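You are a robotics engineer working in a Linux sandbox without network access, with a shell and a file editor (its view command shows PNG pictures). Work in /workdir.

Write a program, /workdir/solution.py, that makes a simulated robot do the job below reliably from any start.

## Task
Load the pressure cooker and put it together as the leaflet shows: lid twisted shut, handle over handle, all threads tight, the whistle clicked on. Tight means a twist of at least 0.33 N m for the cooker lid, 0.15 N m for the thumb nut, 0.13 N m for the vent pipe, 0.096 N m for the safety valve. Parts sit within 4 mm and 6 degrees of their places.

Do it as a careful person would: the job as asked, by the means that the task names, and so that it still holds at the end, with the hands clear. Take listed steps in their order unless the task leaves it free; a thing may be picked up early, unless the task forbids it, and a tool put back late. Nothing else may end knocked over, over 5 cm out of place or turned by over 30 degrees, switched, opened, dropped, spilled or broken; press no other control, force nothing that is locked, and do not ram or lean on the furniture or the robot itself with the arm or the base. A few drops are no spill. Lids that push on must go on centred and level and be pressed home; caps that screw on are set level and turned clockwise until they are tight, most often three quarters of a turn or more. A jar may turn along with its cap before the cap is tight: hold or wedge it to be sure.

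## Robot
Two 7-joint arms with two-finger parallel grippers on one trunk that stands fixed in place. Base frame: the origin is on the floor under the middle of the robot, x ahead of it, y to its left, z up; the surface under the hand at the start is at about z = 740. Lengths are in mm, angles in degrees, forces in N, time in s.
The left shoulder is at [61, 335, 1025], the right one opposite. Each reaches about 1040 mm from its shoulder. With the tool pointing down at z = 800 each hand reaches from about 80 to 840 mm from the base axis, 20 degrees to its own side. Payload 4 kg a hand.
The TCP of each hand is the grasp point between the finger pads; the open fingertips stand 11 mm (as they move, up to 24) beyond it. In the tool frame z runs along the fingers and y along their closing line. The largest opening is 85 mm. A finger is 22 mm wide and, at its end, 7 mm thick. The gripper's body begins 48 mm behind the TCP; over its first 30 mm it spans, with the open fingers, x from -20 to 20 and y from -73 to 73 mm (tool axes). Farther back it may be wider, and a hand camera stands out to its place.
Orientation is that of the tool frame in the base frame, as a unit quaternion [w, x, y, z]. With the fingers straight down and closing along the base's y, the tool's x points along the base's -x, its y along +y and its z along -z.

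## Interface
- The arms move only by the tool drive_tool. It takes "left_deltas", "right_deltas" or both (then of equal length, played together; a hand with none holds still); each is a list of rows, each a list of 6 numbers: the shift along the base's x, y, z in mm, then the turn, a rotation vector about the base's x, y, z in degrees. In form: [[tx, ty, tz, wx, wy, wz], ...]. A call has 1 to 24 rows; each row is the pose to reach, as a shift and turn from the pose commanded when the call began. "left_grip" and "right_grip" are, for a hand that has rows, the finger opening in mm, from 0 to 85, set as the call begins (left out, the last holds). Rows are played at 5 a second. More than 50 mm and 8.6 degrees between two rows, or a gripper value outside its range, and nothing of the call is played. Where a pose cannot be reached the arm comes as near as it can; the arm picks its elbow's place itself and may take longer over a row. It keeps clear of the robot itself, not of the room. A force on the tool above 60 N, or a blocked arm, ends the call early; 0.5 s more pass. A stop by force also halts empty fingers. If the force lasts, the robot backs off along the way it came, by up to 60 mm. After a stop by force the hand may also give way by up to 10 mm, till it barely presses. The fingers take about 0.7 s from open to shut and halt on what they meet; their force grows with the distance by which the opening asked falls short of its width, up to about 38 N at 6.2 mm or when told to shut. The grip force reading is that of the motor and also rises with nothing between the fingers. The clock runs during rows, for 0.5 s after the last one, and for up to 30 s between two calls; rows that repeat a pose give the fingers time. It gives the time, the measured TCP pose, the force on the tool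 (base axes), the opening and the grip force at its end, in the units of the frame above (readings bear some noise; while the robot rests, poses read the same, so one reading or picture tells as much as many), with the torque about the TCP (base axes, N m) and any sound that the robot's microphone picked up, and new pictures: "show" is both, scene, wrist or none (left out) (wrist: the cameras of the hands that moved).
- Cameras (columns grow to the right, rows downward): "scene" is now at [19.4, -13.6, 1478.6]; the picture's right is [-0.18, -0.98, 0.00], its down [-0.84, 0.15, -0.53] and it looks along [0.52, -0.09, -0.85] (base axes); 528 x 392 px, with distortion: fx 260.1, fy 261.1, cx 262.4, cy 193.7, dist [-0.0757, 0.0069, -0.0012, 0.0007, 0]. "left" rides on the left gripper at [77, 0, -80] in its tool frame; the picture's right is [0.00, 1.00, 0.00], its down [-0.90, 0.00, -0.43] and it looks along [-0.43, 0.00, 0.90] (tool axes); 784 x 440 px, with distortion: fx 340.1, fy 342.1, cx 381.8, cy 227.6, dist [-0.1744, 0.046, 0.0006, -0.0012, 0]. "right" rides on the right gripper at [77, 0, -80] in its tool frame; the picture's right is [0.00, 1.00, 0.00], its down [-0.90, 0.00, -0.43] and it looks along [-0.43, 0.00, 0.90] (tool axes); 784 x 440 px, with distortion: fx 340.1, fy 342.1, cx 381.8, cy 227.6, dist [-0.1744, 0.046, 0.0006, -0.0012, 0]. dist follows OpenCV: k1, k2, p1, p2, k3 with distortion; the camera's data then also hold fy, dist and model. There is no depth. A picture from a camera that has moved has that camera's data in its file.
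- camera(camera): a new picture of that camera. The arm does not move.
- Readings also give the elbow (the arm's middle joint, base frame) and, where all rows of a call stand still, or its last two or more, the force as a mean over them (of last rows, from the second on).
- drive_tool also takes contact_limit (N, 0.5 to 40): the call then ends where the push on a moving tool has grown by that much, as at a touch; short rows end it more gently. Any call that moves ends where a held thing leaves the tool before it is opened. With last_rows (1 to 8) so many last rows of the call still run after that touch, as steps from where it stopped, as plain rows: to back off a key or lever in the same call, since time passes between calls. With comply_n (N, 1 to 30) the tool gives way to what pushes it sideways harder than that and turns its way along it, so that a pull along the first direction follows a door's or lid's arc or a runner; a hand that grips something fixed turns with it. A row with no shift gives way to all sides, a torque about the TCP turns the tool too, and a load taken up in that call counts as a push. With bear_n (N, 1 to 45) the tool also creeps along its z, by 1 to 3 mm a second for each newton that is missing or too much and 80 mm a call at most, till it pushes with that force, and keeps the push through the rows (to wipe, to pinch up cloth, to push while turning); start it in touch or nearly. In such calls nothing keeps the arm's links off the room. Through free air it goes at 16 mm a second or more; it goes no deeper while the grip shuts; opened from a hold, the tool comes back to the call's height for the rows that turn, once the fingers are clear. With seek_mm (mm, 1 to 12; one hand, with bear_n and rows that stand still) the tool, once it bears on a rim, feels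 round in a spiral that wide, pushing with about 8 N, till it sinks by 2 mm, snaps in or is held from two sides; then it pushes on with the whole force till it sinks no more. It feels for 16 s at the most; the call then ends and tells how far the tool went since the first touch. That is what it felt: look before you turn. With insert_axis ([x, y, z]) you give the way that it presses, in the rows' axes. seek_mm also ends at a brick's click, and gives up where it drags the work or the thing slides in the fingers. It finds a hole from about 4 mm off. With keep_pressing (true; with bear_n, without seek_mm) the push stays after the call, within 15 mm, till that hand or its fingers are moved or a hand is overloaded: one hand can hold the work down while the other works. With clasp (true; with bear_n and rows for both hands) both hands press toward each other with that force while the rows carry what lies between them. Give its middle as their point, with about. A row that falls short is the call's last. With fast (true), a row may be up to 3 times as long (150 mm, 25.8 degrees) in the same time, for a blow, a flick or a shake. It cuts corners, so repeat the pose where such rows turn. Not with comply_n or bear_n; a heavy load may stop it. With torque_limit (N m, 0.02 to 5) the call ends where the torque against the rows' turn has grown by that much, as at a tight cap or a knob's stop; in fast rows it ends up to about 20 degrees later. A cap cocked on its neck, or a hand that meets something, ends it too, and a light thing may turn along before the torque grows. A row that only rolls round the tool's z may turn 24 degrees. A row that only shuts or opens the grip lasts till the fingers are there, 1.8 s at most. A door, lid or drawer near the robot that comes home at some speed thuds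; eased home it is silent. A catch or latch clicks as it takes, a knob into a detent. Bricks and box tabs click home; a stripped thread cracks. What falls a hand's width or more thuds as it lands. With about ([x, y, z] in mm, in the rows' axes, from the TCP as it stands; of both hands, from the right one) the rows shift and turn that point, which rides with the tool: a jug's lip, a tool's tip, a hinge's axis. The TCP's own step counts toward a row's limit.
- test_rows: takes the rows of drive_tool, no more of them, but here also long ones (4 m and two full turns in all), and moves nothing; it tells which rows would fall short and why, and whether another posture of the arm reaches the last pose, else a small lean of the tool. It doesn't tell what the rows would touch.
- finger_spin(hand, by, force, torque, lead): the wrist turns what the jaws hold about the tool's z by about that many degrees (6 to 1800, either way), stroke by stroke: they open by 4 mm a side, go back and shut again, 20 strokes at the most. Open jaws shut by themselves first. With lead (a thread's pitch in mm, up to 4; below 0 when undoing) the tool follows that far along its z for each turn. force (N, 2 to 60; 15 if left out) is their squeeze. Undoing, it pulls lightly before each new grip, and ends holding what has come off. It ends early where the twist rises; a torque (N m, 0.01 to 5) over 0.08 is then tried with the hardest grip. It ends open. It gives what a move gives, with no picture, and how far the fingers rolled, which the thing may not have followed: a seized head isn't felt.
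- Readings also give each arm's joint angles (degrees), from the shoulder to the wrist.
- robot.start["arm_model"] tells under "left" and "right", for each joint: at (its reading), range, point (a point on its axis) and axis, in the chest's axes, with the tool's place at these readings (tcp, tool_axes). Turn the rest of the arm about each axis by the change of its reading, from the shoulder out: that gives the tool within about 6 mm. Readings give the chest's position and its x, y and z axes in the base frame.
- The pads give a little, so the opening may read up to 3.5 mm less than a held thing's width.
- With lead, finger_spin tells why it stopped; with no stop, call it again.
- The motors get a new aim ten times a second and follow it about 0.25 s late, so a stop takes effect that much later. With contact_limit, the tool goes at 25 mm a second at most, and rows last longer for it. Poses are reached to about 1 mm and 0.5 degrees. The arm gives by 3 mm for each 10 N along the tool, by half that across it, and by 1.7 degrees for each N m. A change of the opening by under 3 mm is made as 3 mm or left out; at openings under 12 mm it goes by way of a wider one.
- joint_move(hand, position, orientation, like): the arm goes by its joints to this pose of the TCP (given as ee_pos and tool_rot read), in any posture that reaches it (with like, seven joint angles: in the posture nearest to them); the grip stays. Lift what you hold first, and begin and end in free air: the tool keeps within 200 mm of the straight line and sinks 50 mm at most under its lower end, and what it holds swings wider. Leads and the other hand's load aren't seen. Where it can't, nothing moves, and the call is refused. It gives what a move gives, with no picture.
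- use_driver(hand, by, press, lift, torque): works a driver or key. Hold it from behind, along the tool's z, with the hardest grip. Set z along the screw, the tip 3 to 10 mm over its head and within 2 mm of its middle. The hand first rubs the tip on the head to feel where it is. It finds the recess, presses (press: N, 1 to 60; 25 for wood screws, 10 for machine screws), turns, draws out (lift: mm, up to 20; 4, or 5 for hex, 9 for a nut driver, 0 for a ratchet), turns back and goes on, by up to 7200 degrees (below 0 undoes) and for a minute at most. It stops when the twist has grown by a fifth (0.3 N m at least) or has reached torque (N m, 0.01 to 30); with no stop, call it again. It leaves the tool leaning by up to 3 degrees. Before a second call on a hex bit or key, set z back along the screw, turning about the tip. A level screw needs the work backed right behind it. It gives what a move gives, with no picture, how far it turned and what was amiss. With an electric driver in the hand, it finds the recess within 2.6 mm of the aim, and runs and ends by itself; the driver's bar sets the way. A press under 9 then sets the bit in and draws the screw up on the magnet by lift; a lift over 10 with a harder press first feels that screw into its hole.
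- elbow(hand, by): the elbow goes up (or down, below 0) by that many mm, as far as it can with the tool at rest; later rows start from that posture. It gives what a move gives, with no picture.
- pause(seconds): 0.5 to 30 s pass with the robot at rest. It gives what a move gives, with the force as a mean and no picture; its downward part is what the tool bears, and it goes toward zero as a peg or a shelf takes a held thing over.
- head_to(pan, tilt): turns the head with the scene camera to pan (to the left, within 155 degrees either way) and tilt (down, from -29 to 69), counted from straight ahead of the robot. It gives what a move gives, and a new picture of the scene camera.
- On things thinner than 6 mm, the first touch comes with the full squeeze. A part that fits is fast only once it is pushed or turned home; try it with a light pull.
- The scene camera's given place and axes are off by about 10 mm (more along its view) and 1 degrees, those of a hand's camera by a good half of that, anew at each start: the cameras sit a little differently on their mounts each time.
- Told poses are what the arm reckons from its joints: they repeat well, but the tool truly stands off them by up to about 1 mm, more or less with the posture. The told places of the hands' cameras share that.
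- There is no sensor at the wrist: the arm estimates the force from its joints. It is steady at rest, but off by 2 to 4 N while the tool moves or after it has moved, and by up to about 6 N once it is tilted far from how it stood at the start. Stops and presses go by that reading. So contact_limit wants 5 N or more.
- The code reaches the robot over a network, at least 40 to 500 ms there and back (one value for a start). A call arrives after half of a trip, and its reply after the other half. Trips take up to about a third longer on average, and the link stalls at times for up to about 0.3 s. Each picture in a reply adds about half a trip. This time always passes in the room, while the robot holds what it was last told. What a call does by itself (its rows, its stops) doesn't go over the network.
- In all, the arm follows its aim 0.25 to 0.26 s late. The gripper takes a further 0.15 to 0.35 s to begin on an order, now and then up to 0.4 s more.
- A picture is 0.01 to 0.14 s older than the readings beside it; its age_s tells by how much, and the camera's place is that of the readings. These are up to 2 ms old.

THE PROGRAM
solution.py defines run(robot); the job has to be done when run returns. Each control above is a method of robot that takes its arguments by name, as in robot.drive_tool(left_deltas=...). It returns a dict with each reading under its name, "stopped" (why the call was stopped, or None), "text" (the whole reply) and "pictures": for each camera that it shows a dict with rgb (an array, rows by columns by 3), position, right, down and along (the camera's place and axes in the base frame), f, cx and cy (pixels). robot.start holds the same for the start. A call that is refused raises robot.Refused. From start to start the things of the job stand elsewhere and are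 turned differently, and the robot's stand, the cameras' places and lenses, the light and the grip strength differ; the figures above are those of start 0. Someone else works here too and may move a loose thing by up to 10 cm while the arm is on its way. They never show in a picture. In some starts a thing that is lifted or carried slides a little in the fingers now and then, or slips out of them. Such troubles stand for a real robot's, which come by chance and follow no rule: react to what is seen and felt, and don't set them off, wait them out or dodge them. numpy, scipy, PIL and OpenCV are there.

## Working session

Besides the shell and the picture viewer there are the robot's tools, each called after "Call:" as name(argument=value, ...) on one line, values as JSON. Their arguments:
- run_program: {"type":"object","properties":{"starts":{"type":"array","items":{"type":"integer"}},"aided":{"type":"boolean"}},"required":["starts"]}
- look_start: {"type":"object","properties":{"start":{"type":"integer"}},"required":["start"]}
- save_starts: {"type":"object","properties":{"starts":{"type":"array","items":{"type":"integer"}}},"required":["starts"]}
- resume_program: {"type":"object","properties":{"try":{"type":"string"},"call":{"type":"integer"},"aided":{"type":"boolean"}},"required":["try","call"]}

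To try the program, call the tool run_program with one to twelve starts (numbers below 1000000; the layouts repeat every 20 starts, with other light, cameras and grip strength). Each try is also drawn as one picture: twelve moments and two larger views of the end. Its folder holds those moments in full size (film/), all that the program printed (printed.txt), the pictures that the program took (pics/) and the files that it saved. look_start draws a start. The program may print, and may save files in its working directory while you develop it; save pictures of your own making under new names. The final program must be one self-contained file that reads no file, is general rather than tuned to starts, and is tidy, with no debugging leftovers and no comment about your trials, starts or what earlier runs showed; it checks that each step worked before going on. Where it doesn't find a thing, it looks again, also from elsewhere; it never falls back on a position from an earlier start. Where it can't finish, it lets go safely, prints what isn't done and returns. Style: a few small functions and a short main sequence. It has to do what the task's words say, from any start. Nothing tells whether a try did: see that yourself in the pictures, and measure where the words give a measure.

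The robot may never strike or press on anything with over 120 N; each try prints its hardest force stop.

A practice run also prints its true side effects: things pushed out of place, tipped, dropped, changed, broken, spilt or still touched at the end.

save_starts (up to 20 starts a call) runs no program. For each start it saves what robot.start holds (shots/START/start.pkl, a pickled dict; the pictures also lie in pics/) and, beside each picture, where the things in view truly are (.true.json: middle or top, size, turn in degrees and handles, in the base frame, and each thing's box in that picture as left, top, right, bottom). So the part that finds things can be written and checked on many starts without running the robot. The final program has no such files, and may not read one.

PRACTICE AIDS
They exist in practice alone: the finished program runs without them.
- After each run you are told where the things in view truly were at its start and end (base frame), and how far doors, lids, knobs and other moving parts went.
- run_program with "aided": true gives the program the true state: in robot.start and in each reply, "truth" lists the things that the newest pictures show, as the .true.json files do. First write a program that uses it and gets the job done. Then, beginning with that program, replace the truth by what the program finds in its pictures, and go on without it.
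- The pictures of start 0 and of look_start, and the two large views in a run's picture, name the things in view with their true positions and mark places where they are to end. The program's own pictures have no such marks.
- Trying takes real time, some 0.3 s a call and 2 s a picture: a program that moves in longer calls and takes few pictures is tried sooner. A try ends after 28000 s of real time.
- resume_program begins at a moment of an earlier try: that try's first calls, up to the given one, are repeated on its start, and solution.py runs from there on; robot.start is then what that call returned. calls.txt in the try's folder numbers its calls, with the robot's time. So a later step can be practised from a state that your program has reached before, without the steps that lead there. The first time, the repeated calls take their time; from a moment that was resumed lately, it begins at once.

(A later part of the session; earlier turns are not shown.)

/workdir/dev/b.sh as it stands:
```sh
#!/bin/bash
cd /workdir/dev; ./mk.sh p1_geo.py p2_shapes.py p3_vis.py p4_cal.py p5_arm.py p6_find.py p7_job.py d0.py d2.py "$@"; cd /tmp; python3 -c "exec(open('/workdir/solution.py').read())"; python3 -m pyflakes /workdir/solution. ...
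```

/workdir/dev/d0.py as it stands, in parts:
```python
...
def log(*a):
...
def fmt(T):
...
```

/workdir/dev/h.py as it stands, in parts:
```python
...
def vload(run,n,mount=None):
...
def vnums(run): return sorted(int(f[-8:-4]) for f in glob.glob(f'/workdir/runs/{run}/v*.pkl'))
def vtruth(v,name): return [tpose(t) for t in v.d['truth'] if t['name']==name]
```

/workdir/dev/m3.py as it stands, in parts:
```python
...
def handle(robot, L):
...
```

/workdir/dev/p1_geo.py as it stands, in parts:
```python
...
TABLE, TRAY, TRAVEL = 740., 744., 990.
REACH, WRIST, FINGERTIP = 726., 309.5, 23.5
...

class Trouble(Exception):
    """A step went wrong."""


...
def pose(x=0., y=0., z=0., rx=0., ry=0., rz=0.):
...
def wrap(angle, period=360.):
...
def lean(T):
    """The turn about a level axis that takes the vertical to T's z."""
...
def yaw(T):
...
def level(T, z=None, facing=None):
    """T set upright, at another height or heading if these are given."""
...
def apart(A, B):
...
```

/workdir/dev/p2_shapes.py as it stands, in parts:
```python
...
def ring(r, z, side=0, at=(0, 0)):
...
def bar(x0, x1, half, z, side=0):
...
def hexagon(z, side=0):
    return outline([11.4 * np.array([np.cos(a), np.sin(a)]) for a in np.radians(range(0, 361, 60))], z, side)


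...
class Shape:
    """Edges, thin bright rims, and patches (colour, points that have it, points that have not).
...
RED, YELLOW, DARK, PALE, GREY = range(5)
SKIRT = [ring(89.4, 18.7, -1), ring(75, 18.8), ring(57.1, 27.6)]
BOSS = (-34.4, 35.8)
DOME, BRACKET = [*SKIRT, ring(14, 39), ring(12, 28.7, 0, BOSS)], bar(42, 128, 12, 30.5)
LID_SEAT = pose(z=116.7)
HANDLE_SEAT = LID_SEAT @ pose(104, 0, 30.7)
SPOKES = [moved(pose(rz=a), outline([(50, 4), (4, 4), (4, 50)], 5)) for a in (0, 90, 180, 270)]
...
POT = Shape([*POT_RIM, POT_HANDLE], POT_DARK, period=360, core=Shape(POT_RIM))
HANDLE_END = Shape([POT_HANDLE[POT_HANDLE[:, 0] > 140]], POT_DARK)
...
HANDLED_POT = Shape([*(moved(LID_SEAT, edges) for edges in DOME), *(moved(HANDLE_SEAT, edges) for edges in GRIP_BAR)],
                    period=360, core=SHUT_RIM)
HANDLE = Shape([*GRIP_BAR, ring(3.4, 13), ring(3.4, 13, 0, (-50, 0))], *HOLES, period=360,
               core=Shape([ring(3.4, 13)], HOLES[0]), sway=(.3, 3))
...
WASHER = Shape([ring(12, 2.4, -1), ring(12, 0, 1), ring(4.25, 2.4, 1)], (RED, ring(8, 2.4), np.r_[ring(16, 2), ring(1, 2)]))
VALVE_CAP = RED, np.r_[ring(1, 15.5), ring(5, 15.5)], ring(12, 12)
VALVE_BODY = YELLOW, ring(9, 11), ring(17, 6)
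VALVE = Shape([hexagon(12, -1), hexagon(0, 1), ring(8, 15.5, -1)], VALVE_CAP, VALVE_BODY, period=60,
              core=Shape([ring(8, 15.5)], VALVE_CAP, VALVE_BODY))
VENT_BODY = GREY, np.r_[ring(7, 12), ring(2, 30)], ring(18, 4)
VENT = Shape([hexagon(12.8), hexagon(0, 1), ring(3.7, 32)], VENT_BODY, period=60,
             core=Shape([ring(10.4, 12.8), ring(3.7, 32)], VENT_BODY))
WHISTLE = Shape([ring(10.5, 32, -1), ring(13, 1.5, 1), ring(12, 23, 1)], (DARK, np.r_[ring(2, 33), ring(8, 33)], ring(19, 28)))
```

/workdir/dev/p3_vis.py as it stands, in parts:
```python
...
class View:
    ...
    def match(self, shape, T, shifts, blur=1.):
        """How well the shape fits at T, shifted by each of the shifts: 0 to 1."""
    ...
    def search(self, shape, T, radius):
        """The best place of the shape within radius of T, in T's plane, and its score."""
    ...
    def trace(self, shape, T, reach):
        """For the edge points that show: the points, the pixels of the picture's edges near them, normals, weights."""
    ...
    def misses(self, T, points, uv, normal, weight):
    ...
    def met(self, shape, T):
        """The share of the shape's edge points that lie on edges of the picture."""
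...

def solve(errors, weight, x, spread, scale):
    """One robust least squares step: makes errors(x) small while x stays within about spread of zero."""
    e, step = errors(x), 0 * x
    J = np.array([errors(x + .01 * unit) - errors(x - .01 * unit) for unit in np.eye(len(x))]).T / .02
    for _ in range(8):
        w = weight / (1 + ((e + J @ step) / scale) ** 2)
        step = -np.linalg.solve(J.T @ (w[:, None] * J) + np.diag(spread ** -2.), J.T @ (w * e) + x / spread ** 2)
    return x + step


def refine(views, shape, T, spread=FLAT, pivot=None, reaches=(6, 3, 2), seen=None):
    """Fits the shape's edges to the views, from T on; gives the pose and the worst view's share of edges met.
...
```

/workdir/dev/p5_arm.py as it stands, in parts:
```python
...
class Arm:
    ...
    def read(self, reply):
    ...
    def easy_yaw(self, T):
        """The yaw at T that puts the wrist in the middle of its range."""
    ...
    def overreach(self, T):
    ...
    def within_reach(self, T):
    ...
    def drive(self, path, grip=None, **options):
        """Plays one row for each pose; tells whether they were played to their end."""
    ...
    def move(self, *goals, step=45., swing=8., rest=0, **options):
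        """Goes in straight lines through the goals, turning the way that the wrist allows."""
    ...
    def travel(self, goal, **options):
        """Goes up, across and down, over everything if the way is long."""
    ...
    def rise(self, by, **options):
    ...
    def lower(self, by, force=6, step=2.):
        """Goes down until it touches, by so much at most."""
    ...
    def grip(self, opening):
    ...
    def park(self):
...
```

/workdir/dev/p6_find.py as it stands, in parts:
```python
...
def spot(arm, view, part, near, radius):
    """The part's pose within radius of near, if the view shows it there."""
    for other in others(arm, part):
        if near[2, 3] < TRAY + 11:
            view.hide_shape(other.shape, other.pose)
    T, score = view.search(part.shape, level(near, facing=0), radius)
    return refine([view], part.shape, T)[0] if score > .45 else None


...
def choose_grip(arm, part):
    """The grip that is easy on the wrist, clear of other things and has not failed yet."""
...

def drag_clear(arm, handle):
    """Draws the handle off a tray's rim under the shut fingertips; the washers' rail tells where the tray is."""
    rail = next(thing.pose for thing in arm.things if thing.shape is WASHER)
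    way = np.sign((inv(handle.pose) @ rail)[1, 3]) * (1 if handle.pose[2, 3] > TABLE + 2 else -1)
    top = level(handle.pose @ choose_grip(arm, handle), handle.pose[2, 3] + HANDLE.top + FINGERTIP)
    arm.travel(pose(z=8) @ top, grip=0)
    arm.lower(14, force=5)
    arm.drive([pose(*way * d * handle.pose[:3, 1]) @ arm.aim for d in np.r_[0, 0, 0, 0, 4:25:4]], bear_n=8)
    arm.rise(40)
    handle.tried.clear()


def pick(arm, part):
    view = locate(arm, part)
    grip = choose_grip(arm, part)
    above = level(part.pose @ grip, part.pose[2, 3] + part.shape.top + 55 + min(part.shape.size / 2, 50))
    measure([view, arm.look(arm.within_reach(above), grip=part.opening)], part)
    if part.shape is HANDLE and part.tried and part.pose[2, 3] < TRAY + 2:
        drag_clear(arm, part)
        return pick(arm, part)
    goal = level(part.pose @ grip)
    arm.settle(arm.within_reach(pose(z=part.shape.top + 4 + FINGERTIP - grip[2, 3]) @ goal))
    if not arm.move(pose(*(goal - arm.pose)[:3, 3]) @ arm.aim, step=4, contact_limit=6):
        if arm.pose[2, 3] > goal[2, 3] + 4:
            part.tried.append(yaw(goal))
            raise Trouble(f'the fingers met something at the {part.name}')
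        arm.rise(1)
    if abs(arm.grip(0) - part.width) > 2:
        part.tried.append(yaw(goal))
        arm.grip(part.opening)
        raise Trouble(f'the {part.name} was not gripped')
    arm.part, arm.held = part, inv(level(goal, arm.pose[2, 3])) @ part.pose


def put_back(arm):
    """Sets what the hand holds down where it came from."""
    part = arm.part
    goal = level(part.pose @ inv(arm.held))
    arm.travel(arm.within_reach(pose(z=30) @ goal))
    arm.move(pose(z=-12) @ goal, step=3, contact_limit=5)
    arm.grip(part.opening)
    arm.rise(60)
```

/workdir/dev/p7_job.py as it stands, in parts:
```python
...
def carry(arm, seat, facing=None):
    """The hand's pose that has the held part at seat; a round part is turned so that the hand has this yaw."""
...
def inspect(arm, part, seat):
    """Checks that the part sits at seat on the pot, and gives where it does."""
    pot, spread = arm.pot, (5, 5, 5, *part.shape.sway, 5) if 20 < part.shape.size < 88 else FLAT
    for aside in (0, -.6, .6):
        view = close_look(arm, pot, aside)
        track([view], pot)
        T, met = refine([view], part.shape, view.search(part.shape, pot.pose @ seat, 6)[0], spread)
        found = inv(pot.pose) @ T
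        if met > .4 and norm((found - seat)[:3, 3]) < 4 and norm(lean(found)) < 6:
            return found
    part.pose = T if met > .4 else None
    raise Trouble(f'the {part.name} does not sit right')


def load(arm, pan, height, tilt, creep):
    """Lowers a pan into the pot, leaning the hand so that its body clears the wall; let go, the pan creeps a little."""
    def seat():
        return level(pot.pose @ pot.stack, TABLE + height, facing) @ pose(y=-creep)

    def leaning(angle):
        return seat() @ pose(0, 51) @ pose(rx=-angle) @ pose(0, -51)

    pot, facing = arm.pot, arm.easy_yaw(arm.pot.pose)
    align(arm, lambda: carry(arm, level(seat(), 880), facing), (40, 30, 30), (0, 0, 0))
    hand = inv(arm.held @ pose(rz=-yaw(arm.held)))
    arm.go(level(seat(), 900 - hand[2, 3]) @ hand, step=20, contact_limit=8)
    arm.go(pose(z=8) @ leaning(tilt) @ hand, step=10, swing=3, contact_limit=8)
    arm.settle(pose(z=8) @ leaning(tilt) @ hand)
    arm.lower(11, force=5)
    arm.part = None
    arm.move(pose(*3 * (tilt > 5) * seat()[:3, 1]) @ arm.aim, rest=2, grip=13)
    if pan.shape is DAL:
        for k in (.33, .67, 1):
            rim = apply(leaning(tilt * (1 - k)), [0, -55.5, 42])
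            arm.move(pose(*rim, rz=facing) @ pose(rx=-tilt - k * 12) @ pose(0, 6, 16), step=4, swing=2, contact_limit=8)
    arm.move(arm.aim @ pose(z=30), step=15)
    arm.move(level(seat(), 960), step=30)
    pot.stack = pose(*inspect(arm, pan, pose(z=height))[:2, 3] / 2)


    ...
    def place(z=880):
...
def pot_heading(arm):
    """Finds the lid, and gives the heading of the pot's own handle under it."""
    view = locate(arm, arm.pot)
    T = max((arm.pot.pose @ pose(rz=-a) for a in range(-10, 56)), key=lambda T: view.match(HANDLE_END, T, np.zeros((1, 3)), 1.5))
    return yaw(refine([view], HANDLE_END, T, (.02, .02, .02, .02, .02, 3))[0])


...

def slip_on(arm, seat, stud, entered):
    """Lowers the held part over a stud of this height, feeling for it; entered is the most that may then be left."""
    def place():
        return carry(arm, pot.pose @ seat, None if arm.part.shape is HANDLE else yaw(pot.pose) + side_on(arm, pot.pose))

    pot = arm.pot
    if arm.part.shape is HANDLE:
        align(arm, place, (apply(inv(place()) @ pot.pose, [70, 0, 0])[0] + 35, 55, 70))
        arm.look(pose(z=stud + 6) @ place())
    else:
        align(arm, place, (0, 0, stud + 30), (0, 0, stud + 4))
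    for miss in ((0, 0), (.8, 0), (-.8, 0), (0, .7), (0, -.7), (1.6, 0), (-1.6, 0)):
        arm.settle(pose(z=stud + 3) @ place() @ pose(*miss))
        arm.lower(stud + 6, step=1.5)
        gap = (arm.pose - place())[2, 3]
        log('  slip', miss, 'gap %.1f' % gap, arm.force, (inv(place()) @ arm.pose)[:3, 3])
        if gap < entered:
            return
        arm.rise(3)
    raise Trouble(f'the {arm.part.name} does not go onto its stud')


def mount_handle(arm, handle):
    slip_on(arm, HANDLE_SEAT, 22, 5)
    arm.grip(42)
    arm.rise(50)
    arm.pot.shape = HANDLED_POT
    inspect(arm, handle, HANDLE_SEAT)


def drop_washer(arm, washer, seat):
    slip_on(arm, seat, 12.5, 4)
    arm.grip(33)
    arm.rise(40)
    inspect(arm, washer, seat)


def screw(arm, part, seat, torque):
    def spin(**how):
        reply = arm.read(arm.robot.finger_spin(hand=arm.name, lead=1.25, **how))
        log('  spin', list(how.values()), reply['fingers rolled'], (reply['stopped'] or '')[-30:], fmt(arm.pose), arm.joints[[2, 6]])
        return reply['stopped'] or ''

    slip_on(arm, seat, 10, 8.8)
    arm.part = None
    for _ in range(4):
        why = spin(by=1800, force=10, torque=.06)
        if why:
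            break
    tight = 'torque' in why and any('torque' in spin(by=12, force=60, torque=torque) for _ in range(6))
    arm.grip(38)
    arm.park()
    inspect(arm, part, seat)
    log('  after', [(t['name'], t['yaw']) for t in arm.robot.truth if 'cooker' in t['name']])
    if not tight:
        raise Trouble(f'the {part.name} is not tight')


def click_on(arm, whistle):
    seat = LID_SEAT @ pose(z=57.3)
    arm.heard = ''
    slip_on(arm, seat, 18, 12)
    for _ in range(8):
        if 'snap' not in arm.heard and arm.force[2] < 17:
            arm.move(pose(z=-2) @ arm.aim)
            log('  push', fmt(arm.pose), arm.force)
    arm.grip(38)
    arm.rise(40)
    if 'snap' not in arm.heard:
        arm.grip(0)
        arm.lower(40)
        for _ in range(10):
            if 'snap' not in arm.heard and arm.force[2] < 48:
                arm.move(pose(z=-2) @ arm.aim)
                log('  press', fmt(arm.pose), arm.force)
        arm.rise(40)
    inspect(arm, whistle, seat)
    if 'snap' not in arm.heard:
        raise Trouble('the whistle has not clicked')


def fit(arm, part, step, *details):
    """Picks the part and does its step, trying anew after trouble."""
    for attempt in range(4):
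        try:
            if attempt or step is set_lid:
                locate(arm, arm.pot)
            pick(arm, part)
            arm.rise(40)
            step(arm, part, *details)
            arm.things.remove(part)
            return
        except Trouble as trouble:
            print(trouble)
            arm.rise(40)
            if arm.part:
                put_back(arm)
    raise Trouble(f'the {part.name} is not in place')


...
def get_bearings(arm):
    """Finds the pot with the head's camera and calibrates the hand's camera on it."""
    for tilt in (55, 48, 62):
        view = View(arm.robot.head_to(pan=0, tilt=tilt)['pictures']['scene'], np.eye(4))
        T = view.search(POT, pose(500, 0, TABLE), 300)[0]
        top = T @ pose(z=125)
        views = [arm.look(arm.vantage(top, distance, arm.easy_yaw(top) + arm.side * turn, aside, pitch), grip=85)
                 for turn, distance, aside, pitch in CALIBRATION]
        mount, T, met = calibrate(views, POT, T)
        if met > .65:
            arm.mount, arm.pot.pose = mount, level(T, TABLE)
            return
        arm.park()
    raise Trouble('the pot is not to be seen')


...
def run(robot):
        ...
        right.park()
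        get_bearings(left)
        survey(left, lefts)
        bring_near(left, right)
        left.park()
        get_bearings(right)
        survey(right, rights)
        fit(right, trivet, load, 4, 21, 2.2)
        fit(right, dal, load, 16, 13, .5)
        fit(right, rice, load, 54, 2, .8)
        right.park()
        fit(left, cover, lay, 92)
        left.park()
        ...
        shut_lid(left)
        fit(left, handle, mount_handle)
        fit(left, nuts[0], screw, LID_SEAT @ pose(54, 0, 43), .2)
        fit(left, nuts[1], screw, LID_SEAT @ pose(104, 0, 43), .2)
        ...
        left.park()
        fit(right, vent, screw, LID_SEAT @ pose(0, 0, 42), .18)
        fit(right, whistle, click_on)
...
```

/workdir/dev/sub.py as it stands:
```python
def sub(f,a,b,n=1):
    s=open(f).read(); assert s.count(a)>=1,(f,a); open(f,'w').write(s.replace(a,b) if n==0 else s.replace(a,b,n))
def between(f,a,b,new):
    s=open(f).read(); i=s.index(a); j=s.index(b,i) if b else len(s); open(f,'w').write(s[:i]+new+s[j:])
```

```bash
cd /workdir/dev; mkdir -p bak026; cp p?_*.py bak026/; cat > /tmp/e.py <<'E'
from sub import *
f='p2_shapes.py'
sub(f,"ring(89.4, 18.7, -1)","ring(89.3, 18.9, -1)")
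sub(f,"BOSS = (-34.4, 35.8)","BOSS = (-34.4, 35.9)")
sub(f,"ring(14, 39), ring(12, 28.7, 0, BOSS)], bar(42, 128, 12, 30.5)","ring(14, 38.8), ring(12.2, 28.8, 0, BOSS)], bar(42, 128, 11.7, 30.9)")
sub(f,"pose(104, 0, 30.7)","pose(104, 0, 31.1)")
between(f,"NUT = ","VALVE_CAP =","""NUT = Shape([ring(11.6, 13.3, -1), ring(11.3, 1, 1), ring(3, 13.3)], (YELLOW, ring(7.5, 13), np.r_[ring(18, 6), ring(1, 13)]))
WASHER = Shape([ring(12, 2.9, -1), ring(12, 1.2, 1), ring(4.35, 2.9, 1)], (RED, ring(8, 2.9), np.r_[ring(16, 2), ring(1, 2)]))
""")
sub(f,"hexagon(12, -1), hexagon(0, 1), ring(8, 15.5, -1)","hexagon(12.6, -1), hexagon(.6, 1), ring(7.7, 16, -1)")
sub(f,"core=Shape([ring(8, 15.5)]","core=Shape([ring(7.7, 16)]")
sub(f,"ring(3.7, 32)","ring(3.7, 32.4)",0)
sub(f,"ring(12, 23, 1)","ring(11.6, 23.5, 1)")
sub(f,"11.4 * np.array","11.5 * np.array")

f='p3_vis.py'
sub(f,"def solve(errors",'''def best_turn(views, shape, T, angles):
    """The angle about T's z at which the shape fits the views best."""
    return max(angles, key=lambda a: sum(view.match(shape, T @ pose(rz=a), np.zeros((1, 3)), 1.5)[0] for view in views))


def solve(errors''')

open('p4_cal.py','w').write('''

def calibrate(views, T):
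    """Finds how the camera truly sits on its hand from views of the pot, which stands near T.

    Gives the mount, the pot's pose and the worst view's share of edges that were met.
    """
    def errors(x):
        for view in views:
            view.pose = view.told @ pose(*x[:6])
        return np.concatenate([view.misses(T @ pose(*x[6:]), *trace) for view, trace in zip(views, traces)])

    x, spread = np.zeros(12), np.array([6, 6, 10, .7, .7, .7, 30, 30, .3, .1, .1, 10])
    for reach in (50, 10, 6, 3, 2):
        if reach > 10:
            found = [max((view.search(POT.core, T @ pose(z=z), reach) for z in range(-24, 25, 6)), key=lambda f: f[1])[0]
                     for view in views]
            traces = [view.trace(POT.core, place, 4) for view, place in zip(views, found)]
        else:
            traces = [view.trace(POT, T @ pose(*x[6:]), reach) for view in views]
        x = solve(errors, np.concatenate([trace[3] for trace in traces]), x, spread, reach / 4)
        errors(x)
        if reach > 10:
            x[11] = best_turn(views, HANDLE_END, T @ pose(*x[6:11]), np.arange(-180, 180, .7))
            T, x[6:] = T @ pose(*x[6:9], rz=x[11]), 0
    T = T @ pose(*x[6:])
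    return pose(*x[:6]), level(T), min(view.met(POT, T) for view in views)
''')
sub('p4_cal.py',"""            x[11] = best_turn(views, HANDLE_END, T @ pose(*x[6:11]), np.arange(-180, 180, .7))
            T, x[6:] = T @ pose(*x[6:9], rz=x[11]), 0
""","""            T, x[6:] = level(T @ pose(*x[6:]), TABLE), 0
            T = T @ pose(rz=best_turn(views, HANDLE_END, T, np.arange(-30, 30, .7)))
""")

f='p6_find.py'
sub(f,"""    return refine([view], part.shape, T)[0] if score > .45 else None
""","""    if score > .45:
        turns = (0, -2.5, 2.5) if part.shape.period == 360 else (0,)
        return max((refine([view], part.shape, T @ pose(rz=a)) for a in turns), key=lambda fit: fit[1])[0]
""")
between(f,"def drag_clear","def pick",'''def drag_clear(arm, handle):
    """Draws the handle off a tray's rim under the shut fingertips; the washers' rail tells where the tray is."""
    rail = next(thing.pose for thing in arm.things if thing.shape is WASHER)
    top = level(handle.pose @ choose_grip(arm, handle), TRAY + HANDLE.top + FINGERTIP)
    arm.travel(pose(z=8) @ top, grip=0)
    arm.lower(18, force=5)
    on_tray = arm.pose[2, 3] > top[2, 3] - 2.5
    way = np.sign((inv(handle.pose) @ rail)[1, 3]) * (1 if on_tray else -1)
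    arm.drive([pose(*way * d * handle.pose[:3, 1]) @ arm.aim for d in np.r_[0, 0, 0, 0, 4:25:4]], bear_n=8)
    arm.rise(40)
    handle.tried.clear()


''')
between(f,"def put_back",None,'''def put_down(arm, place):
    """Sets what the hand holds down at this place."""
    part, goal = arm.part, place @ inv(arm.held)
    arm.travel(arm.within_reach(pose(z=30) @ goal))
    arm.move(pose(z=-12) @ goal, step=3, contact_limit=5)
    part.pose = place
    arm.grip(part.opening)
    arm.rise(60)
''')

f='p7_job.py'
sub(f,"if met > .4 and norm((found - seat)[:3, 3]) < 4 and norm(lean(found)) < 6:","if met > .4 and apart(found, seat) < 4 and abs((found - seat)[2, 3]) < 5 and norm(lean(found)) < 6:")
sub(f,"pot.stack = pose(*inspect(arm, pan, pose(z=height))[:2, 3] / 2)","pot.stack = pose(*.7 * inspect(arm, pan, pose(z=height))[:2, 3])")
sub(f,"16, 13, .5)","16, 13, 1.2)")
sub(f,"54, 2, .8)","54, 2, 0)")
sub(f,"""    T = max((arm.pot.pose @ pose(rz=-a) for a in range(-10, 56)), key=lambda T: view.match(HANDLE_END, T, np.zeros((1, 3)), 1.5))
""","""    T = arm.pot.pose @ pose(rz=best_turn([view], HANDLE_END, arm.pot.pose, range(-55, 11)))
""")
sub(f,"calibrate(views, POT, T)","calibrate(views, T)")
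sub(f,"for miss in ((0, 0), (.8, 0), (-.8, 0), (0, .7), (0, -.7), (1.6, 0), (-1.6, 0)):","for miss in MISSES:")
sub(f,"def slip_on(",'''MISSES = [(0, 0), *(pose(rz=a + turn)[:2, 0] * r for r, turn in ((.9, 0), (1.7, 30)) for a in (0, 180, 60, 240, 120, 300))]


def slip_on(''')
between(f,"def mount_handle","def drop_washer",'''def mount_handle(arm, handle, free):
    """Sets the handle on its studs; if it lies too aslant in the hand for that, it is first laid flat at the free place."""
    def strain(place):
        hand = place @ inv(arm.held)
        return abs(wrap(yaw(hand) - arm.easy_yaw(hand))) + 20 * max(0, arm.overreach(hand) + 5)

    if norm(lean(arm.held)) > 2.5 and arm.overreach(pose(z=28) @ carry(arm, arm.pot.pose @ HANDLE_SEAT)) > -3:
        put_down(arm, min((level(free, TRAY, a) @ pose(-12) for a in range(0, 360, 20)), key=strain))
        pick(arm, handle)
        arm.rise(40)
    slip_on(arm, HANDLE_SEAT, 22, 5)
    arm.grip(42)
    arm.rise(50)
    arm.pot.shape = HANDLED_POT
    inspect(arm, handle, HANDLE_SEAT)


''')
between(f,"def screw","def click_on",'''def screw(arm, part, seat, torque):
    """Runs the part down its thread with a light grip, then tightens it with a hard one."""
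    def spin(by, force, torque):
        reply = arm.read(arm.robot.finger_spin(hand=arm.name, by=by, force=force, torque=torque, lead=1.25))
        log('  spin', by, force, torque, reply['fingers rolled'], (reply['stopped'] or '')[-30:], fmt(arm.pose), arm.joints[[2, 6]])
        return 'torque' in (reply['stopped'] or '')

    slip_on(arm, seat, 10, 8.5)
    arm.part = None
    tight = any(spin(1800, 10, .06) and any(spin(12, 60, torque) for _ in range(3)) for _ in range(8))
    arm.grip(38)
    arm.park()
    inspect(arm, part, seat)
    log('  after', [(t['name'], t['yaw']) for t in arm.robot.truth if 'cooker' in t['name']])
    if not tight:
        raise Failure(f'the {part.name} does not get tight')


''')
sub(f,"raise Trouble('the whistle has not clicked')","raise Failure('the whistle has not clicked')")
sub(f,"put_back(arm)","put_down(arm, part.pose)")
sub(f,"    raise Trouble(f'the {part.name} is not in place')","    raise Failure(f'the {part.name} could not be put in place')")
sub(f,"fit(left, handle, mount_handle)","fit(left, handle, mount_handle, lid.pose)")
sub(f,"43), .2)","43), .22)",0)
sub(f,"42), .18)","42), .19)")
sub(f,"""    except Trouble as trouble:
        print('Not done:', trouble)
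""","""    except (Failure, robot.Refused) as failure:
        print(f'Stopped, as {failure}. Not done:', ', '.join(thing.name for thing in things))
""")
sub('p1_geo.py','''class Trouble(Exception):
    """A step went wrong."""
''','''class Failure(Exception):
    """The job cannot go on."""


class Trouble(Failure):
    """A step went wrong, but may be tried again."""
''')
E
python3 /tmp/e.py && ./b.sh; ls /workdir/runs | grep -E '^02[34]'; grep -n -B3 -A6 "bear_n" /workdir/runs/024_start18/log.txt | grep -E '^[0-9]+.#|ee_pos' | cut -c1-200 | head; cat /workdir/runs/024_start18/dev.txt | cut -c1-150 | head -20
```

```text
023_start18
024_start18
  lower #8 True [652.4 176.4 777.0] y-173.0 t0.1 [-0.1 -1.1  0.8]
  lower #18 True [653.9 176.3 776.9] y-173.1 t0.3 [-0.8  0.   6.2]Traceback (most recent call last):
  File "/tmp/e.py", line 1, in <module>
    from sub import *
ModuleNotFoundError: No module named 'sub'
```

```bash
cd /workdir/dev; PYTHONPATH=. python3 /tmp/e.py && ./b.sh; cut -c1-150 /workdir/runs/023_start18/dev.txt | head -30;  ./lg.sh 024_start18 1 14 left | cut -c1-220; sed -n '/^def run/,$p' /workdir/runs/024_start18/solution.py | tail -30 | head -5
```

```text
#1 {deltas: ([-20.8, 214.4, -15.7, 0.0, 0.0, 119.9], 15)} | [399.3, 400.2, 1079.9] F [-2.2, -0.3, 1.0] T [0.18, -0.46, 0.06] w 85.2
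#2 {deltas: ([224.9, -221.0, -229.3, 0.0, 0.0, 44.5], 13)} | [624.7, 178.9, 850.1] F [-2.3, 0.5, 0.5] T [0.05, -0.37, 0.11] w 85.2
#3 camera {camera: left} |  F  T  w 
#4 {deltas: ([0.0, 0.0, 0.0, 0.0, 0.0, 0.0], 1), grip: 0.0} | [624.4, 179.2, 850.8] F [-1.9, 0.8, 1.3] T [0.0, -0.33, 0.04] w 0.0
#5 {deltas: ([28.1, -3.0, -67.2, 0.0, 0.0, 22.5], 6)} | [652.9, 176.4, 782.9] F [-1.8, -1.1, 1.0] T [0.34, -0.25, 0.11] w 0.0
#6 {deltas: ([0.1, -0.4, 0.6, 0.0, 0.0, 0.0], 1)} | [653.2, 175.2, 784.6] F [-0.5, 0.2, -0.1] T [-0.02, -0.01, 0.05] w 0.0
#7 {deltas: ([-0.2, 0.8, -1.1, 0.0, 0.0, 0.0], 1)} | [653.0, 176.6, 783.1] F [-1.8, 0.2, -0.1] T [0.0, -0.34, 0.14] w 0.0
#8 {contact_limit: 5, deltas: ([0.0, 0.0, -14.0, 0.0, 0.0, 0.0], 10)} | [652.4, 176.4, 777.0] F [-0.1, -1.1, 0.8] T [0.11, -0.16, 0.13] w 0.0 stopped in row 6 (left hand): the force on the tool changed by as much as was 
#9 {deltas: ([0.0, 0.0, 0.0, -0.0, -0.0, 0.0], 1)} | [652.4, 176.4, 777.0] F [-0.5, -1.0, 0.7] T [0.12, -0.14, 0.13] w 0.0
#10 {deltas: ([2.4, -19.9, 0.0, -0.0, -0.0, -0.0], 6)} | [655.2, 156.3, 776.8] F [0.5, 1.2, 0.4] T [0.01, 0.11, 0.27] w 0.0
#11 {deltas: ([0.0, 0.0, 40.0, -0.0, -0.0, 0.0], 2)} | [655.3, 156.6, 816.6] F [-0.8, 0.1, -0.6] T [-0.03, -0.12, -0.02] w 0.0
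#12 {deltas: ([-29.9, 22.5, 33.7, -0.1, 0.0, -22.5], 5)} | [625.5, 178.7, 851.1] F [-0.8, -0.6, -0.3] T [0.11, -0.24, 0.09] w 0.0
#13 camera {camera: left} |  F  T  w 
#14 {deltas: ([0.0, 0.0, 0.0, 0.0, 0.0, 0.0], 1), grip: 0.0} | [625.5, 178.4, 850.9] F [-0.8, -0.6, -0.3] T [0.11, -0.24, 0.1] w 0.0
    return T
_lower = Arm.lower
def lower(self, *a, **k):
    r = _lower(self, *a, **k); log('  lower #%d' % G['r'].n, r, fmt(self.pose @ self.held), self.force); return r
Arm.lower = lower
```

```bash
cd /workdir/dev; sed -i 's/top\[2, 3\] - 2.5/top[2, 3] - 1.7/' p6_find.py; cat > /tmp/c.py <<'E'
exec(open('/workdir/dev/h.py').read())
rng=np.random.default_rng(0)
for run in ('026_start38','026_start40','026_start47','025_start54'):
    ns=vnums(run)[:6]
    for k in range(2):
        vs=[vload(run,n,np.eye(4)) for n in ns]
        P=vtruth(vs[0],'pressure cooker')[0]; m=vload(run,vnums(run)[7]).d['mount']
        T0=P@pose(*rng.normal(0,10,2),rz=rng.normal(0,10))
        t=time.time(); mount,T,met=calibrate(vs,T0)
        print(run,'start yaw err %.1f'%wrap(yaw(T0)-yaw(P)),(T-P)[:3,3],'%.1f'%wrap(yaw(T)-yaw(P)),'%.2f'%met,(mount-m)[:3,3],'%.1fs'%(time.time()-t))
E
python3 /tmp/c.py; ./b.sh
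```

```text
026_start38 start yaw err 6.4 [ 1.5 -0.6  0.6] -0.3 0.90 [-0.9 -2.3 -7.2] 0.7s
026_start38 start yaw err 3.6 [ 1.5 -0.6  0.6] -0.3 0.90 [-0.9 -2.3 -7.2] 0.7s
026_start40 start yaw err -7.0 [ 0.1 -1.7  0.4] -0.0 0.93 [-0.2  0.1 -0.1] 0.7s
026_start40 start yaw err 0.4 [ 0.1 -1.7  0.4] -0.0 0.93 [-0.2  0.1 -0.1] 0.6s
026_start47 start yaw err -12.5 [ 0.4 -1.  -0.3] -0.0 0.91 [ 0. -0.  0.] 0.7s
026_start47 start yaw err -3.2 [ 0.4 -1.  -0.3] -0.0 0.91 [ 0. -0.  0.] 0.7s
025_start54 start yaw err -1.3 [-0.8 -0.2  0.2] 0.1 0.93 [ 0.1  0.1 -0. ] 0.7s
025_start54 start yaw err 3.5 [-0.8 -0.2  0.2] 0.1 0.93 [ 0.1  0.1 -0. ] 0.7s
```

```bash
cd /workdir; head -4 runs/026_start38/dev.txt | cut -c1-150; cat > /tmp/c.py <<'E'
exec(open('/workdir/dev/h.py').read())
for n in vnums('026_start38')[:10]:
    d=vload('026_start38',n).d; print(n,d['arm'],d['mount'][:3,3])
E
python3 /tmp/c.py
```

```text
cal left [-0.9 -2.2 -7.2] [-0.12, -0.27, -0.75] [473.1 -20.6 740.0] y15.6 t0.0 err [ 1.3 -0.6  0. ] 2.6
cal right [ 2.1  2.6 -4.2] [-0.25, -0.06, -0.13] [471.6 -20.3 740.0] y12.7 t0.0 err [-0.3 -0.3  0. ] -0.3
== trivet #34 t62
  measure [36, 38] [431.3 -227.7 744.0] y-0.9 t0.0 err [ 0.3 -0.7 -0. ] 0.1 met 1.00 0.93
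6 left [0. 0. 0.]
8 left [0. 0. 0.]
10 left [0. 0. 0.]
12 left [0. 0. 0.]
14 left [0. 0. 0.]
16 left [0. 0. 0.]
18 left [-0.9 -2.2 -7.2]
22 right [0. 0. 0.]
24 right [0. 0. 0.]
26 right [0. 0. 0.]
```

Call:
run_program(starts=[67,58,63,62], aided=true)

```text
start 67: the program ran to its end; ended at 1257 s after 427 calls; force stops 0; side effects: none; picture: runs/027_start67/film.png
truly, at the start (base frame, mm): pressure cooker middle [563.0, -78.0, 805.0], turned -94.0 degrees; ring trivet middle [435.0, -312.0, 752.0], turned -87.0 degrees; dal pan middle [596.0, -332.0, 765.0], turned -87.0 degrees; rice pan middle [448.0, -470.0, 765.0], turned -87.0 degrees; pan cover middle [439.0, 130.0, 757.0], turned -95.0 degrees; gasket middle [596.0, -332.0, 755.0], turned -87.0 degrees; lid handle middle [705.0, 59.0, 756.0], turned 83.0 degrees; fibre washer middle [426.0, 335.0, 753.0], turned -95.0 degrees; fibre washer middle [421.0, 283.0, 753.0], turned -95.0 degrees; cooker lid middle [602.0, 230.0, 770.0], turned 175.0 degrees; thumb nut middle [478.0, 327.0, 750.0], turned -95.0 degrees; thumb nut middle [473.0, 275.0, 750.0], turned -95.0 degrees; vent pipe middle [654.0, -488.0, 760.0], turned -87.0 degrees; safety valve middle [469.0, 229.0, 752.0], turned -118.0 degrees; whistle weight middle [579.0, -491.0, 761.0], turned -87.0 degrees; cooker pans tray middle [534.0, -388.0, 746.0], turned -87.0 degrees
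truly, at the end (base frame, mm): pressure cooker middle [539.0, -63.0, 805.0], turned -101.0 degrees; lid handle middle [600.0, -74.0, 894.0], turned -101.0 degrees; fibre washer middle [486.0, -53.0, 897.0], turned -107.0 degrees; fibre washer middle [459.0, -12.0, 887.0], turned -107.0 degrees; cooker lid middle [504.0, -56.0, 883.0], turned -100.0 degrees; thumb nut middle [588.0, -72.0, 907.0], turned 170.0 degrees; thumb nut middle [539.0, -63.0, 907.0], turned -175.0 degrees; safety valve middle [459.0, -12.0, 898.0], turned 179.0 degrees; whistle weight middle [486.0, -53.0, 931.0], turned 10.0 degrees; cooker pans tray middle [534.0, -388.0, 746.0], turned -87.0 degrees; cooker lid tray middle [539.0, 203.0, 746.0], turned -95.0 degrees

start 58: the program ran to its end; ended at 1095 s after 374 calls; force stops 0; side effects: none; picture: runs/027_start58/film.png
truly, at the start (base frame, mm): pressure cooker middle [524.0, -8.0, 805.0], turned -77.0 degrees; ring trivet middle [431.0, -227.0, 752.0], turned -91.0 degrees; dal pan middle [591.0, -257.0, 765.0], turned -91.0 degrees; rice pan middle [435.0, -385.0, 765.0], turned -91.0 degrees; pan cover middle [471.0, 238.0, 757.0], turned -82.0 degrees; gasket middle [591.0, -257.0, 755.0], turned -91.0 degrees; lid handle middle [653.0, 176.0, 746.0], turned -83.0 degrees; fibre washer middle [411.0, 434.0, 753.0], turned -82.0 degrees; fibre washer middle [418.0, 383.0, 753.0], turned -82.0 degrees; cooker lid middle [607.0, 372.0, 770.0], turned -172.0 degrees; thumb nut middle [464.0, 439.0, 750.0], turned -82.0 degrees; thumb nut middle [471.0, 387.0, 750.0], turned -82.0 degrees; vent pipe middle [639.0, -416.0, 760.0], turned -91.0 degrees; safety valve middle [377.0, 310.0, 748.0],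 turned 70.0 degrees; whistle weight middle [564.0, -415.0, 761.0], turned -91.0 degrees; cooker pans tray middle [526.0, -309.0, 746.0], turned -91.0 degrees
truly, at the end (base frame, mm): pressure cooker middle [528.0, -10.0, 805.0], turned -83.0 degrees; lid handle middle [590.0, -2.0, 894.0], turned -83.0 degrees; fibre washer middle [475.0, -16.0, 897.0], turned 120.0 degrees; fibre washer middle [437.0, 15.0, 887.0], turned 120.0 degrees; cooker lid middle [493.0, -14.0, 883.0], turned -83.0 degrees; thumb nut middle [578.0, -3.0, 907.0], turned -176.0 degrees; thumb nut middle [529.0, -9.0, 907.0], turned -144.0 degrees; vent pipe middle [639.0, -416.0, 760.0], turned -91.0 degrees; safety valve middle [377.0, 310.0, 748.0], turned 70.0 degrees; whistle weight middle [564.0, -415.0, 761.0], turned -91.0 degrees; cooker pans tray middle [526.0, -309.0, 746.0], turned -91.0 degrees; cooker lid tray middle [554.0, 329.0, 746.0], turned -82.0 degrees
the handle was not gripped
the fingers met something at the safety valve
the fingers met something at the safety valve
the fingers met something at the safety valve
the fingers met something at the safety valve
Stopped, as the safety valve could not be put in place. Not done: safety valve, whistle, vent pipe

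start 63: the program ran to its end; ended at 286 s after 163 calls; force stops 0; side effects: none; picture: runs/027_start63/film.png
truly, at the start (base frame, mm): pressure cooker middle [610.0, -54.0, 805.0], turned -90.0 degrees; ring trivet middle [500.0, -310.0, 752.0], turned -92.0 degrees; dal pan middle [659.0, -342.0, 765.0], turned -92.0 degrees; rice pan middle [502.0, -468.0, 765.0], turned -92.0 degrees; pan cover middle [491.0, 147.0, 757.0], turned -89.0 degrees; gasket middle [659.0, -342.0, 755.0], turned -92.0 degrees; lid handle middle [644.0, 110.0, 758.0], turned -89.0 degrees; fibre washer middle [457.0, 350.0, 753.0], turned -89.0 degrees; fibre washer middle [457.0, 298.0, 753.0], turned -89.0 degrees; cooker lid middle [643.0, 263.0, 770.0], turned -179.0 degrees; thumb nut middle [510.0, 347.0, 750.0], turned -89.0 degrees; thumb nut middle [510.0, 295.0, 750.0], turned -89.0 degrees; vent pipe middle [706.0, -501.0, 760.0], turned -92.0 degrees; safety valve middle [438.0, 226.0, 752.0], turned 94.0 degrees; whistle weight middle [631.0, -499.0, 761.0], turned -92.0 degrees; cooker pans tray middle [594.0, -393.0, 746.0], turned -92.0 degrees
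truly, at the end (base frame, mm): pressure cooker middle [562.0, -23.0, 805.0], turned -90.0 degrees; rice pan middle [511.0, -27.0, 818.0], turned -42.0 degrees; pan cover middle [491.0, 147.0, 757.0], turned -89.0 degrees; gasket middle [659.0, -341.0, 755.0], turned -92.0 degrees; lid handle middle [644.0, 110.0, 758.0], turned -89.0 degrees; fibre washer middle [457.0, 350.0, 753.0], turned -89.0 degrees; fibre washer middle [457.0, 298.0, 753.0], turned -89.0 degrees; cooker lid middle [643.0, 263.0, 770.0], turned -179.0 degrees; thumb nut middle [510.0, 347.0, 750.0], turned -89.0 degrees; thumb nut middle [510.0, 295.0, 750.0], turned -89.0 degrees; vent pipe middle [706.0, -501.0, 760.0], turned -92.0 degrees; safety valve middle [438.0, 226.0, 752.0], turned 94.0 degrees; whistle weight middle [631.0, -499.0, 761.0], turned -92.0 degrees; cooker pans tray middle [594.0, -393.0, 746.0], turned -92.0 degrees; cooker lid tray middle [583.0, 230.0, 746.0], turned -89.0 degrees
the rice pan does not sit right
the fingers met something at the rice pan
the fingers met something at the rice pan
the fingers met something at the rice pan
Stopped, as the rice pan could not be put in place. Not done: cover, lid, washer, washer, thumb nut, thumb nut, safety valve, handle, gasket, rice pan, whistle, vent pipe

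start 62: the program ran to its end; ended at 728 s after 293 calls; force stops 0; side effects: none; picture: runs/027_start62/film.png
truly, at the start (base frame, mm): pressure cooker middle [484.0, 18.0, 805.0], turned -75.0 degrees; ring trivet middle [348.0, -214.0, 752.0], turned -94.0 degrees; dal pan middle [506.0, -252.0, 765.0], turned -94.0 degrees; rice pan middle [343.0, -372.0, 765.0], turned -94.0 degrees; pan cover middle [367.0, 251.0, 757.0], turned -85.0 degrees; gasket middle [506.0, -252.0, 755.0], turned -94.0 degrees; lid handle middle [603.0, 206.0, 758.0], turned 88.0 degrees; fibre washer middle [317.0, 450.0, 753.0], turned -85.0 degrees; fibre washer middle [321.0, 398.0, 753.0], turned -85.0 degrees; cooker lid middle [509.0, 378.0, 770.0], turned -175.0 degrees; thumb nut middle [370.0, 452.0, 750.0], turned -85.0 degrees; thumb nut middle [374.0, 400.0, 750.0], turned -85.0 degrees; vent pipe middle [546.0, -413.0, 760.0], turned -94.0 degrees; safety valve middle [312.0, 356.0, 752.0], turned 21.0 degrees; whistle weight middle [471.0, -408.0, 761.0], turned -94.0 degrees; cooker pans tray middle [438.0, -300.0, 746.0], turned -94.0 degrees
truly, at the end (base frame, mm): pressure cooker middle [486.0, 15.0, 805.0], turned -81.0 degrees; lid handle middle [548.0, 26.0, 894.0], turned -81.0 degrees; fibre washer middle [317.0, 450.0, 753.0], turned -85.0 degrees; fibre washer middle [321.0, 398.0, 753.0], turned -85.0 degrees; cooker lid middle [451.0, 9.0, 883.0], turned -80.0 degrees; thumb nut middle [536.0, 24.0, 907.0], turned 178.0 degrees; thumb nut middle [487.0, 15.0, 907.0], turned 175.0 degrees; vent pipe middle [546.0, -413.0, 760.0], turned -94.0 degrees; safety valve middle [312.0, 356.0, 752.0], turned 21.0 degrees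; whistle weight middle [471.0, -408.0, 761.0], turned -94.0 degrees; cooker lid tray middle [452.0, 341.0, 746.0], turned -85.0 degrees; cooker pans tray middle [438.0, -300.0, 746.0], turned -94.0 degrees
the thumb nut slipped from the fingers
Stopped, as the thumb nut does not get tight. Not done: washer, washer, thumb nut, safety valve, whistle, vent pipe
```

```bash
cd /workdir; sed -n '/== trivet/,$p' runs/027_start63/dev.txt | grep -vE 'track|spot' | cut -c1-160 | head -32; echo; sed -n '/== safety/,$p' runs/027_start58/dev.txt | cut -c1-160 | head -14; echo; sed -n '/== thumb/,$p' runs/027_start62/dev.txt | cut -c1-160
```

```text
== trivet #48 t97
  measure [50, 52] [500.5 -310.4 744.0] y-1.7 t0.0 err [ 0.5 -0.4 -0. ] 0.3 met 1.00 0.81
  picked #57 w 3.4 held [-0.0 53.5 -30.3] y135.0 t0.0 yaw -137 j7 27
  #60 held [-1.1 52.9 -32.4] y135.7 t0.4 | [493.9 -67.1 907.9] y-9.5 t0.3 err [0.9 0.9 0.9] 0.5 tt1
  #62 held [-0.6 52.9 -33.7] y135.4 t1.1 | [508.2 -21.7 879.1] y-9.8 t1.1 err [0.2 0.3 0.1] 0.2 tt1
  lower #68 False [510.7 -24.0 759.7] y-9.8 t20.9 [ 0.  -0.5  1.8]
  inspect [0.9 -1.4 -0.1] y-9.5 t1.2 | [511.0 -24.5 743.9] y-9.9 t1.2 err [-0.  -0.5 -0.1] 0.1
== dal pan #73 t141
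  measure [75, 77] [659.4 -341.7 744.0] y-0.0 t0.0 err [ 0.4  0.3 -0. ] met 1.00 0.98
  picked #80 w 4.6 held [-0.0 53.5 -53.4] y-180.0 t0.0 yaw -180 j7 -6
  #83 held [-0.3 53.7 -53.7] y-179.8 t0.3 | [494.0 -70.6 909.6] y34.9 t0.4 err [ 0.  -0.6 -0.4] tt1
  #85 held [-0.2 53.6 -53.1] y-179.8 t0.4 | [509.8 -23.0 879.4] y34.9 t0.2 err [-0.2 -0.   0.4] tt1
  lower #89 False [511.8 -24.1 765.9] y35.2 t12.3 [0.3 0.6 1.4]
  inspect [1.7 -2.1 -0.8] y0.0 t0.5 | [511.8 -25.0 755.2] y-0.4 t0.5 err [-0.2  0.  -0.8]
== rice pan #97 t182
  measure [99, 101] [501.9 -468.3 744.0] y-0.0 t0.0 err [-0.1 -0.3 -0. ] met 1.00 0.87
  picked #106 w 4.2 held [-0.0 53.5 -53.4] y-165.0 t0.0 yaw 165 j7 -6
  #109 held [-2.6 48.9 -56.5] y-164.8 t3.8 | [494.9 -65.9 907.0] y50.1 t4.2 err [-1.1  4.1  2. ] tt2
  #111 held [-2.6 48.9 -56.5] y-164.8 t3.8 | [510.9 -24.5 879.5] y49.9 t0.1 err [-1.1  3.5  1.5] tt2
  lower #117 True [510.8 -23.8 799.5] y49.9 t1.8 [-1.   1.5 -1. ]
  !inspect #126: the rice pan does not sit right
  locate 129 [509.9 -23.1 740.0] y-0.4 t0.0 err [-0.6 -0.1  0. ] -0.4 met 0.99
  measure [131, 133] [513.2 -28.4 796.0] y-0.0 t3.6 err [ 0.2 -1.4 -1. ] tt4 met 1.00 0.95
  !pick #137: the fingers met something at the rice pan
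  locate 140 [509.9 -23.2 740.0] y-0.4 t0.0 err [-0.6 -0.2 -0. ] -0.4 met 1.00
  measure [142, 144] [513.9 -28.4 796.1] y-0.0 t4.1 err [ 0.9 -1.4 -0.9] tt4 met 1.00 0.97
  !pick #148: the fingers met something at the rice pan
  locate 151 [509.7 -22.7 740.0] y-0.6 t0.0 err [-0.8  0.3 -0. ] -0.6 met 1.00
  measure [153, 155] [513.6 -28.2 795.8] y-0.0 t3.9 err [ 0.6 -1.2 -1.2] tt4 met 1.00 1.00
  !pick #159: the fingers met something at the rice pan
clock 285.7

== safety valve #329 t1008
  measure [331, 333] [378.4 310.1 740.0] y-19.7 t0.0 err [ 1.4  0.1 -0. ] 0.3 met 0.86 0.93
  !pick #336: the fingers met something at the safety valve
  locate 339 [476.0 -16.4 856.7] y7.1 t0.0 err [ 0.8 -0.2 -0.3] 0.1 met 0.88
  measure [341, 343] [378.4 310.0 740.0] y-19.0 t0.0 err [ 1.4 -0.   0. ] 1.0 met 0.83 0.93
  !pick #347: the fingers met something at the safety valve
  locate 350 [476.1 -16.5 856.7] y7.2 t0.0 err [ 1.  -0.3 -0.3] 0.2 met 0.88
  measure [352, 354] [378.4 309.8 740.0] y-19.4 t0.0 err [ 1.4 -0.2  0. ] 0.6 met 0.83 0.97
  !pick #358: the fingers met something at the safety valve
  locate 361 [476.0 -16.3 856.7] y7.1 t0.0 err [ 0.8 -0.1 -0.3] 0.1 met 0.88
  measure [363, 365] [378.2 310.1 740.0] y-19.4 t0.0 err [ 1.2  0.1 -0. ] 0.6 met 0.83 0.97
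  !pick #369: the fingers met something at the safety valve
clock 1094.8

== thumb nut #217 t363
  measure [219, 221] [374.6 400.1 744.0] y0.0 t0.0 err [0.6 0.1 0. ] met 0.93 0.95
  picked #226 w 24.3 held [0.0 -0.0 -25.7] y165.0 t0.0 yaw -165 j7 3
  #229 held [1.3 -0.2 -25.7] y165.0 t0.0 | [486.8 16.6 939.1] y-95.1 t0.3 err [-0.2  0.6 -0.9]
  track [229] [434.5 6.8 856.7] y9.8 t0.0 err [ 0.2 -0.1 -0.3] -0.2 met 0.89
  #231 held [0.8 -0.2 -25.7] y165.1 t0.0 | [487.0 15.0 913.0] y-95.0 t0.2 err [ 0. -0. -0.]
  track [229, 231] [434.4 6.7 856.7] y9.8 t0.0 err [ 0.1 -0.1 -0.3] -0.2 met 0.86 0.91
  lower #235 True [487.7 16.1 906.4] y-95.0 t0.2 [ 0.1 -0.4  0.8]
  slip (0, 0) gap 6.7 [ 0.1 -0.4  0.8] [ 0.3 -0.1  6.7]
  spin 1800 10 0.06 870.0  [487.4 15.8 929.4] y-50.2 t0.4 [-55.2 166. ]
  spin 1800 10 0.06 720.0  [487.6 15.1 928.0] y-50.1 t0.7 [-54.  165.6]
  spin 1800 10 0.06 553.0 t rose to the torque asked for [487.4 15.4 927.4] y114.5 t0.8 [-13.9  21.7]
  spin 12 60 0.22 1.0 t rose to the torque asked for [487.4 15.3 927.6] y107.2 t0.8 [-15.7  28. ]
  track [244] [434.3 6.8 856.7] y9.7 t0.0 err [ 0.1 -0.  -0.3] -0.3 met 0.89
  inspect [0.3 0.4 0.0] y0.0 t0.0 | [487.8 16.4 899.7] y9.7 t0.0 err [-0.2  0.4 -1.3]
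  after [('pressure cooker', -80.0), ('cooker lid', -80.0), ('cooker pans tray', -94.0)]
== thumb nut #244 t613
  measure [246, 248] [370.0 452.1 744.0] y0.0 t0.0 err [-0.   0.1  0. ] met 0.88 0.95
  picked #253 w 24.3 held [0.0 -0.0 -27.1] y165.0 t0.0 yaw -165 j7 12
  #255 drive_tool: heard: thud | stopped in row 4 (left hand): the held thing left the tool; 
  locate 258 [434.4 7.1 856.7] y9.5 t0.0 err [ 0.2  0.2 -0.3] -0.5 met 0.89
  spot 260 thumb nut 15 None
  spot 260 thumb nut 140 [367.0 410.8 744.0] y-0.0 t0.0 err [ 1.   0.8 -0. ] tt180
  measure [262, 264] [365.8 410.4 740.0] y-0.0 t0.0 err [-0.2  0.4 -4. ] tt180 met 0.76 0.76
  picked #269 w 23.2 held [-0.0 0.0 -28.1] y165.0 t0.0 yaw -165 j7 3
  #272 held [0.6 -0.0 -28.1] y165.0 t0.0 | [537.2 25.0 940.5] y-95.2 t0.2 err [ 0.2  1.  -4.5] tt178
  track [272] [434.3 6.8 856.7] y9.6 t0.0 err [ 0.1 -0.1 -0.3] -0.4 met 0.88
  #274 held [0.0 -0.1 -28.1] y164.9 t0.0 | [536.9 24.6 914.0] y-95.2 t0.2 err [-0.1  0.6 -5. ] tt179
  track [272, 274] [434.1 6.6 856.7] y9.6 t0.0 err [-0.2 -0.3 -0.3] -0.4 met 0.85 0.85
  lower #278 True [537.1 23.7 905.1] y-95.2 t0.2 [-1.   0.7  3.3]
  slip (0, 0) gap 5.4 [-1.   0.7  3.3] [-0.4 -0.5  5.4]
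  spin 1800 10 0.06 152.0 the grip shut on nothing [537.2 23.3 938.1] y110.7 t0.2 [-17.8  28.2]
  spin 1800 10 0.06 0.0 the grip shut on nothing [537.2 23.3 938.1] y110.7 t0.2 [-17.8  28.2]
  spin 1800 10 0.06 0.0 aws are shut, and hold nothing [537.2 23.2 938.1] y110.7 t0.2 [-17.8  28.2]
  spin 1800 10 0.06 0.0 aws are shut, and hold nothing [537.2 23.2 938.1] y110.7 t0.2 [-17.8  28.2]
  spin 1800 10 0.06 0.0 aws are shut, and hold nothing [537.2 23.2 938.1] y110.7 t0.2 [-17.8  28.2]
  spin 1800 10 0.06 0.0 aws are shut, and hold nothing [537.2 23.2 938.1] y110.7 t0.2 [-17.8  28.2]
  spin 1800 10 0.06 0.0 aws are shut, and hold nothing [537.2 23.2 938.1] y110.7 t0.2 [-17.8  28.2]
  spin 1800 10 0.06 0.0 aws are shut, and hold nothing [537.2 23.2 938.1] y110.7 t0.2 [-17.8  28.2]
  track [291] [433.1 6.6 856.7] y9.7 t0.0 err [-0.1  0.8 -0.3] -0.3 met 0.90
  inspect [-0.8 -0.2 -0.0] y-0.0 t0.0 | [534.9 23.7 899.7] y9.7 t0.0 err [-1.1 -0.3 -1.3] tt180
  after [('pressure cooker', -81.0), ('cooker lid', -80.0), ('cooker pans tray', -94.0)]
clock 727.6
```

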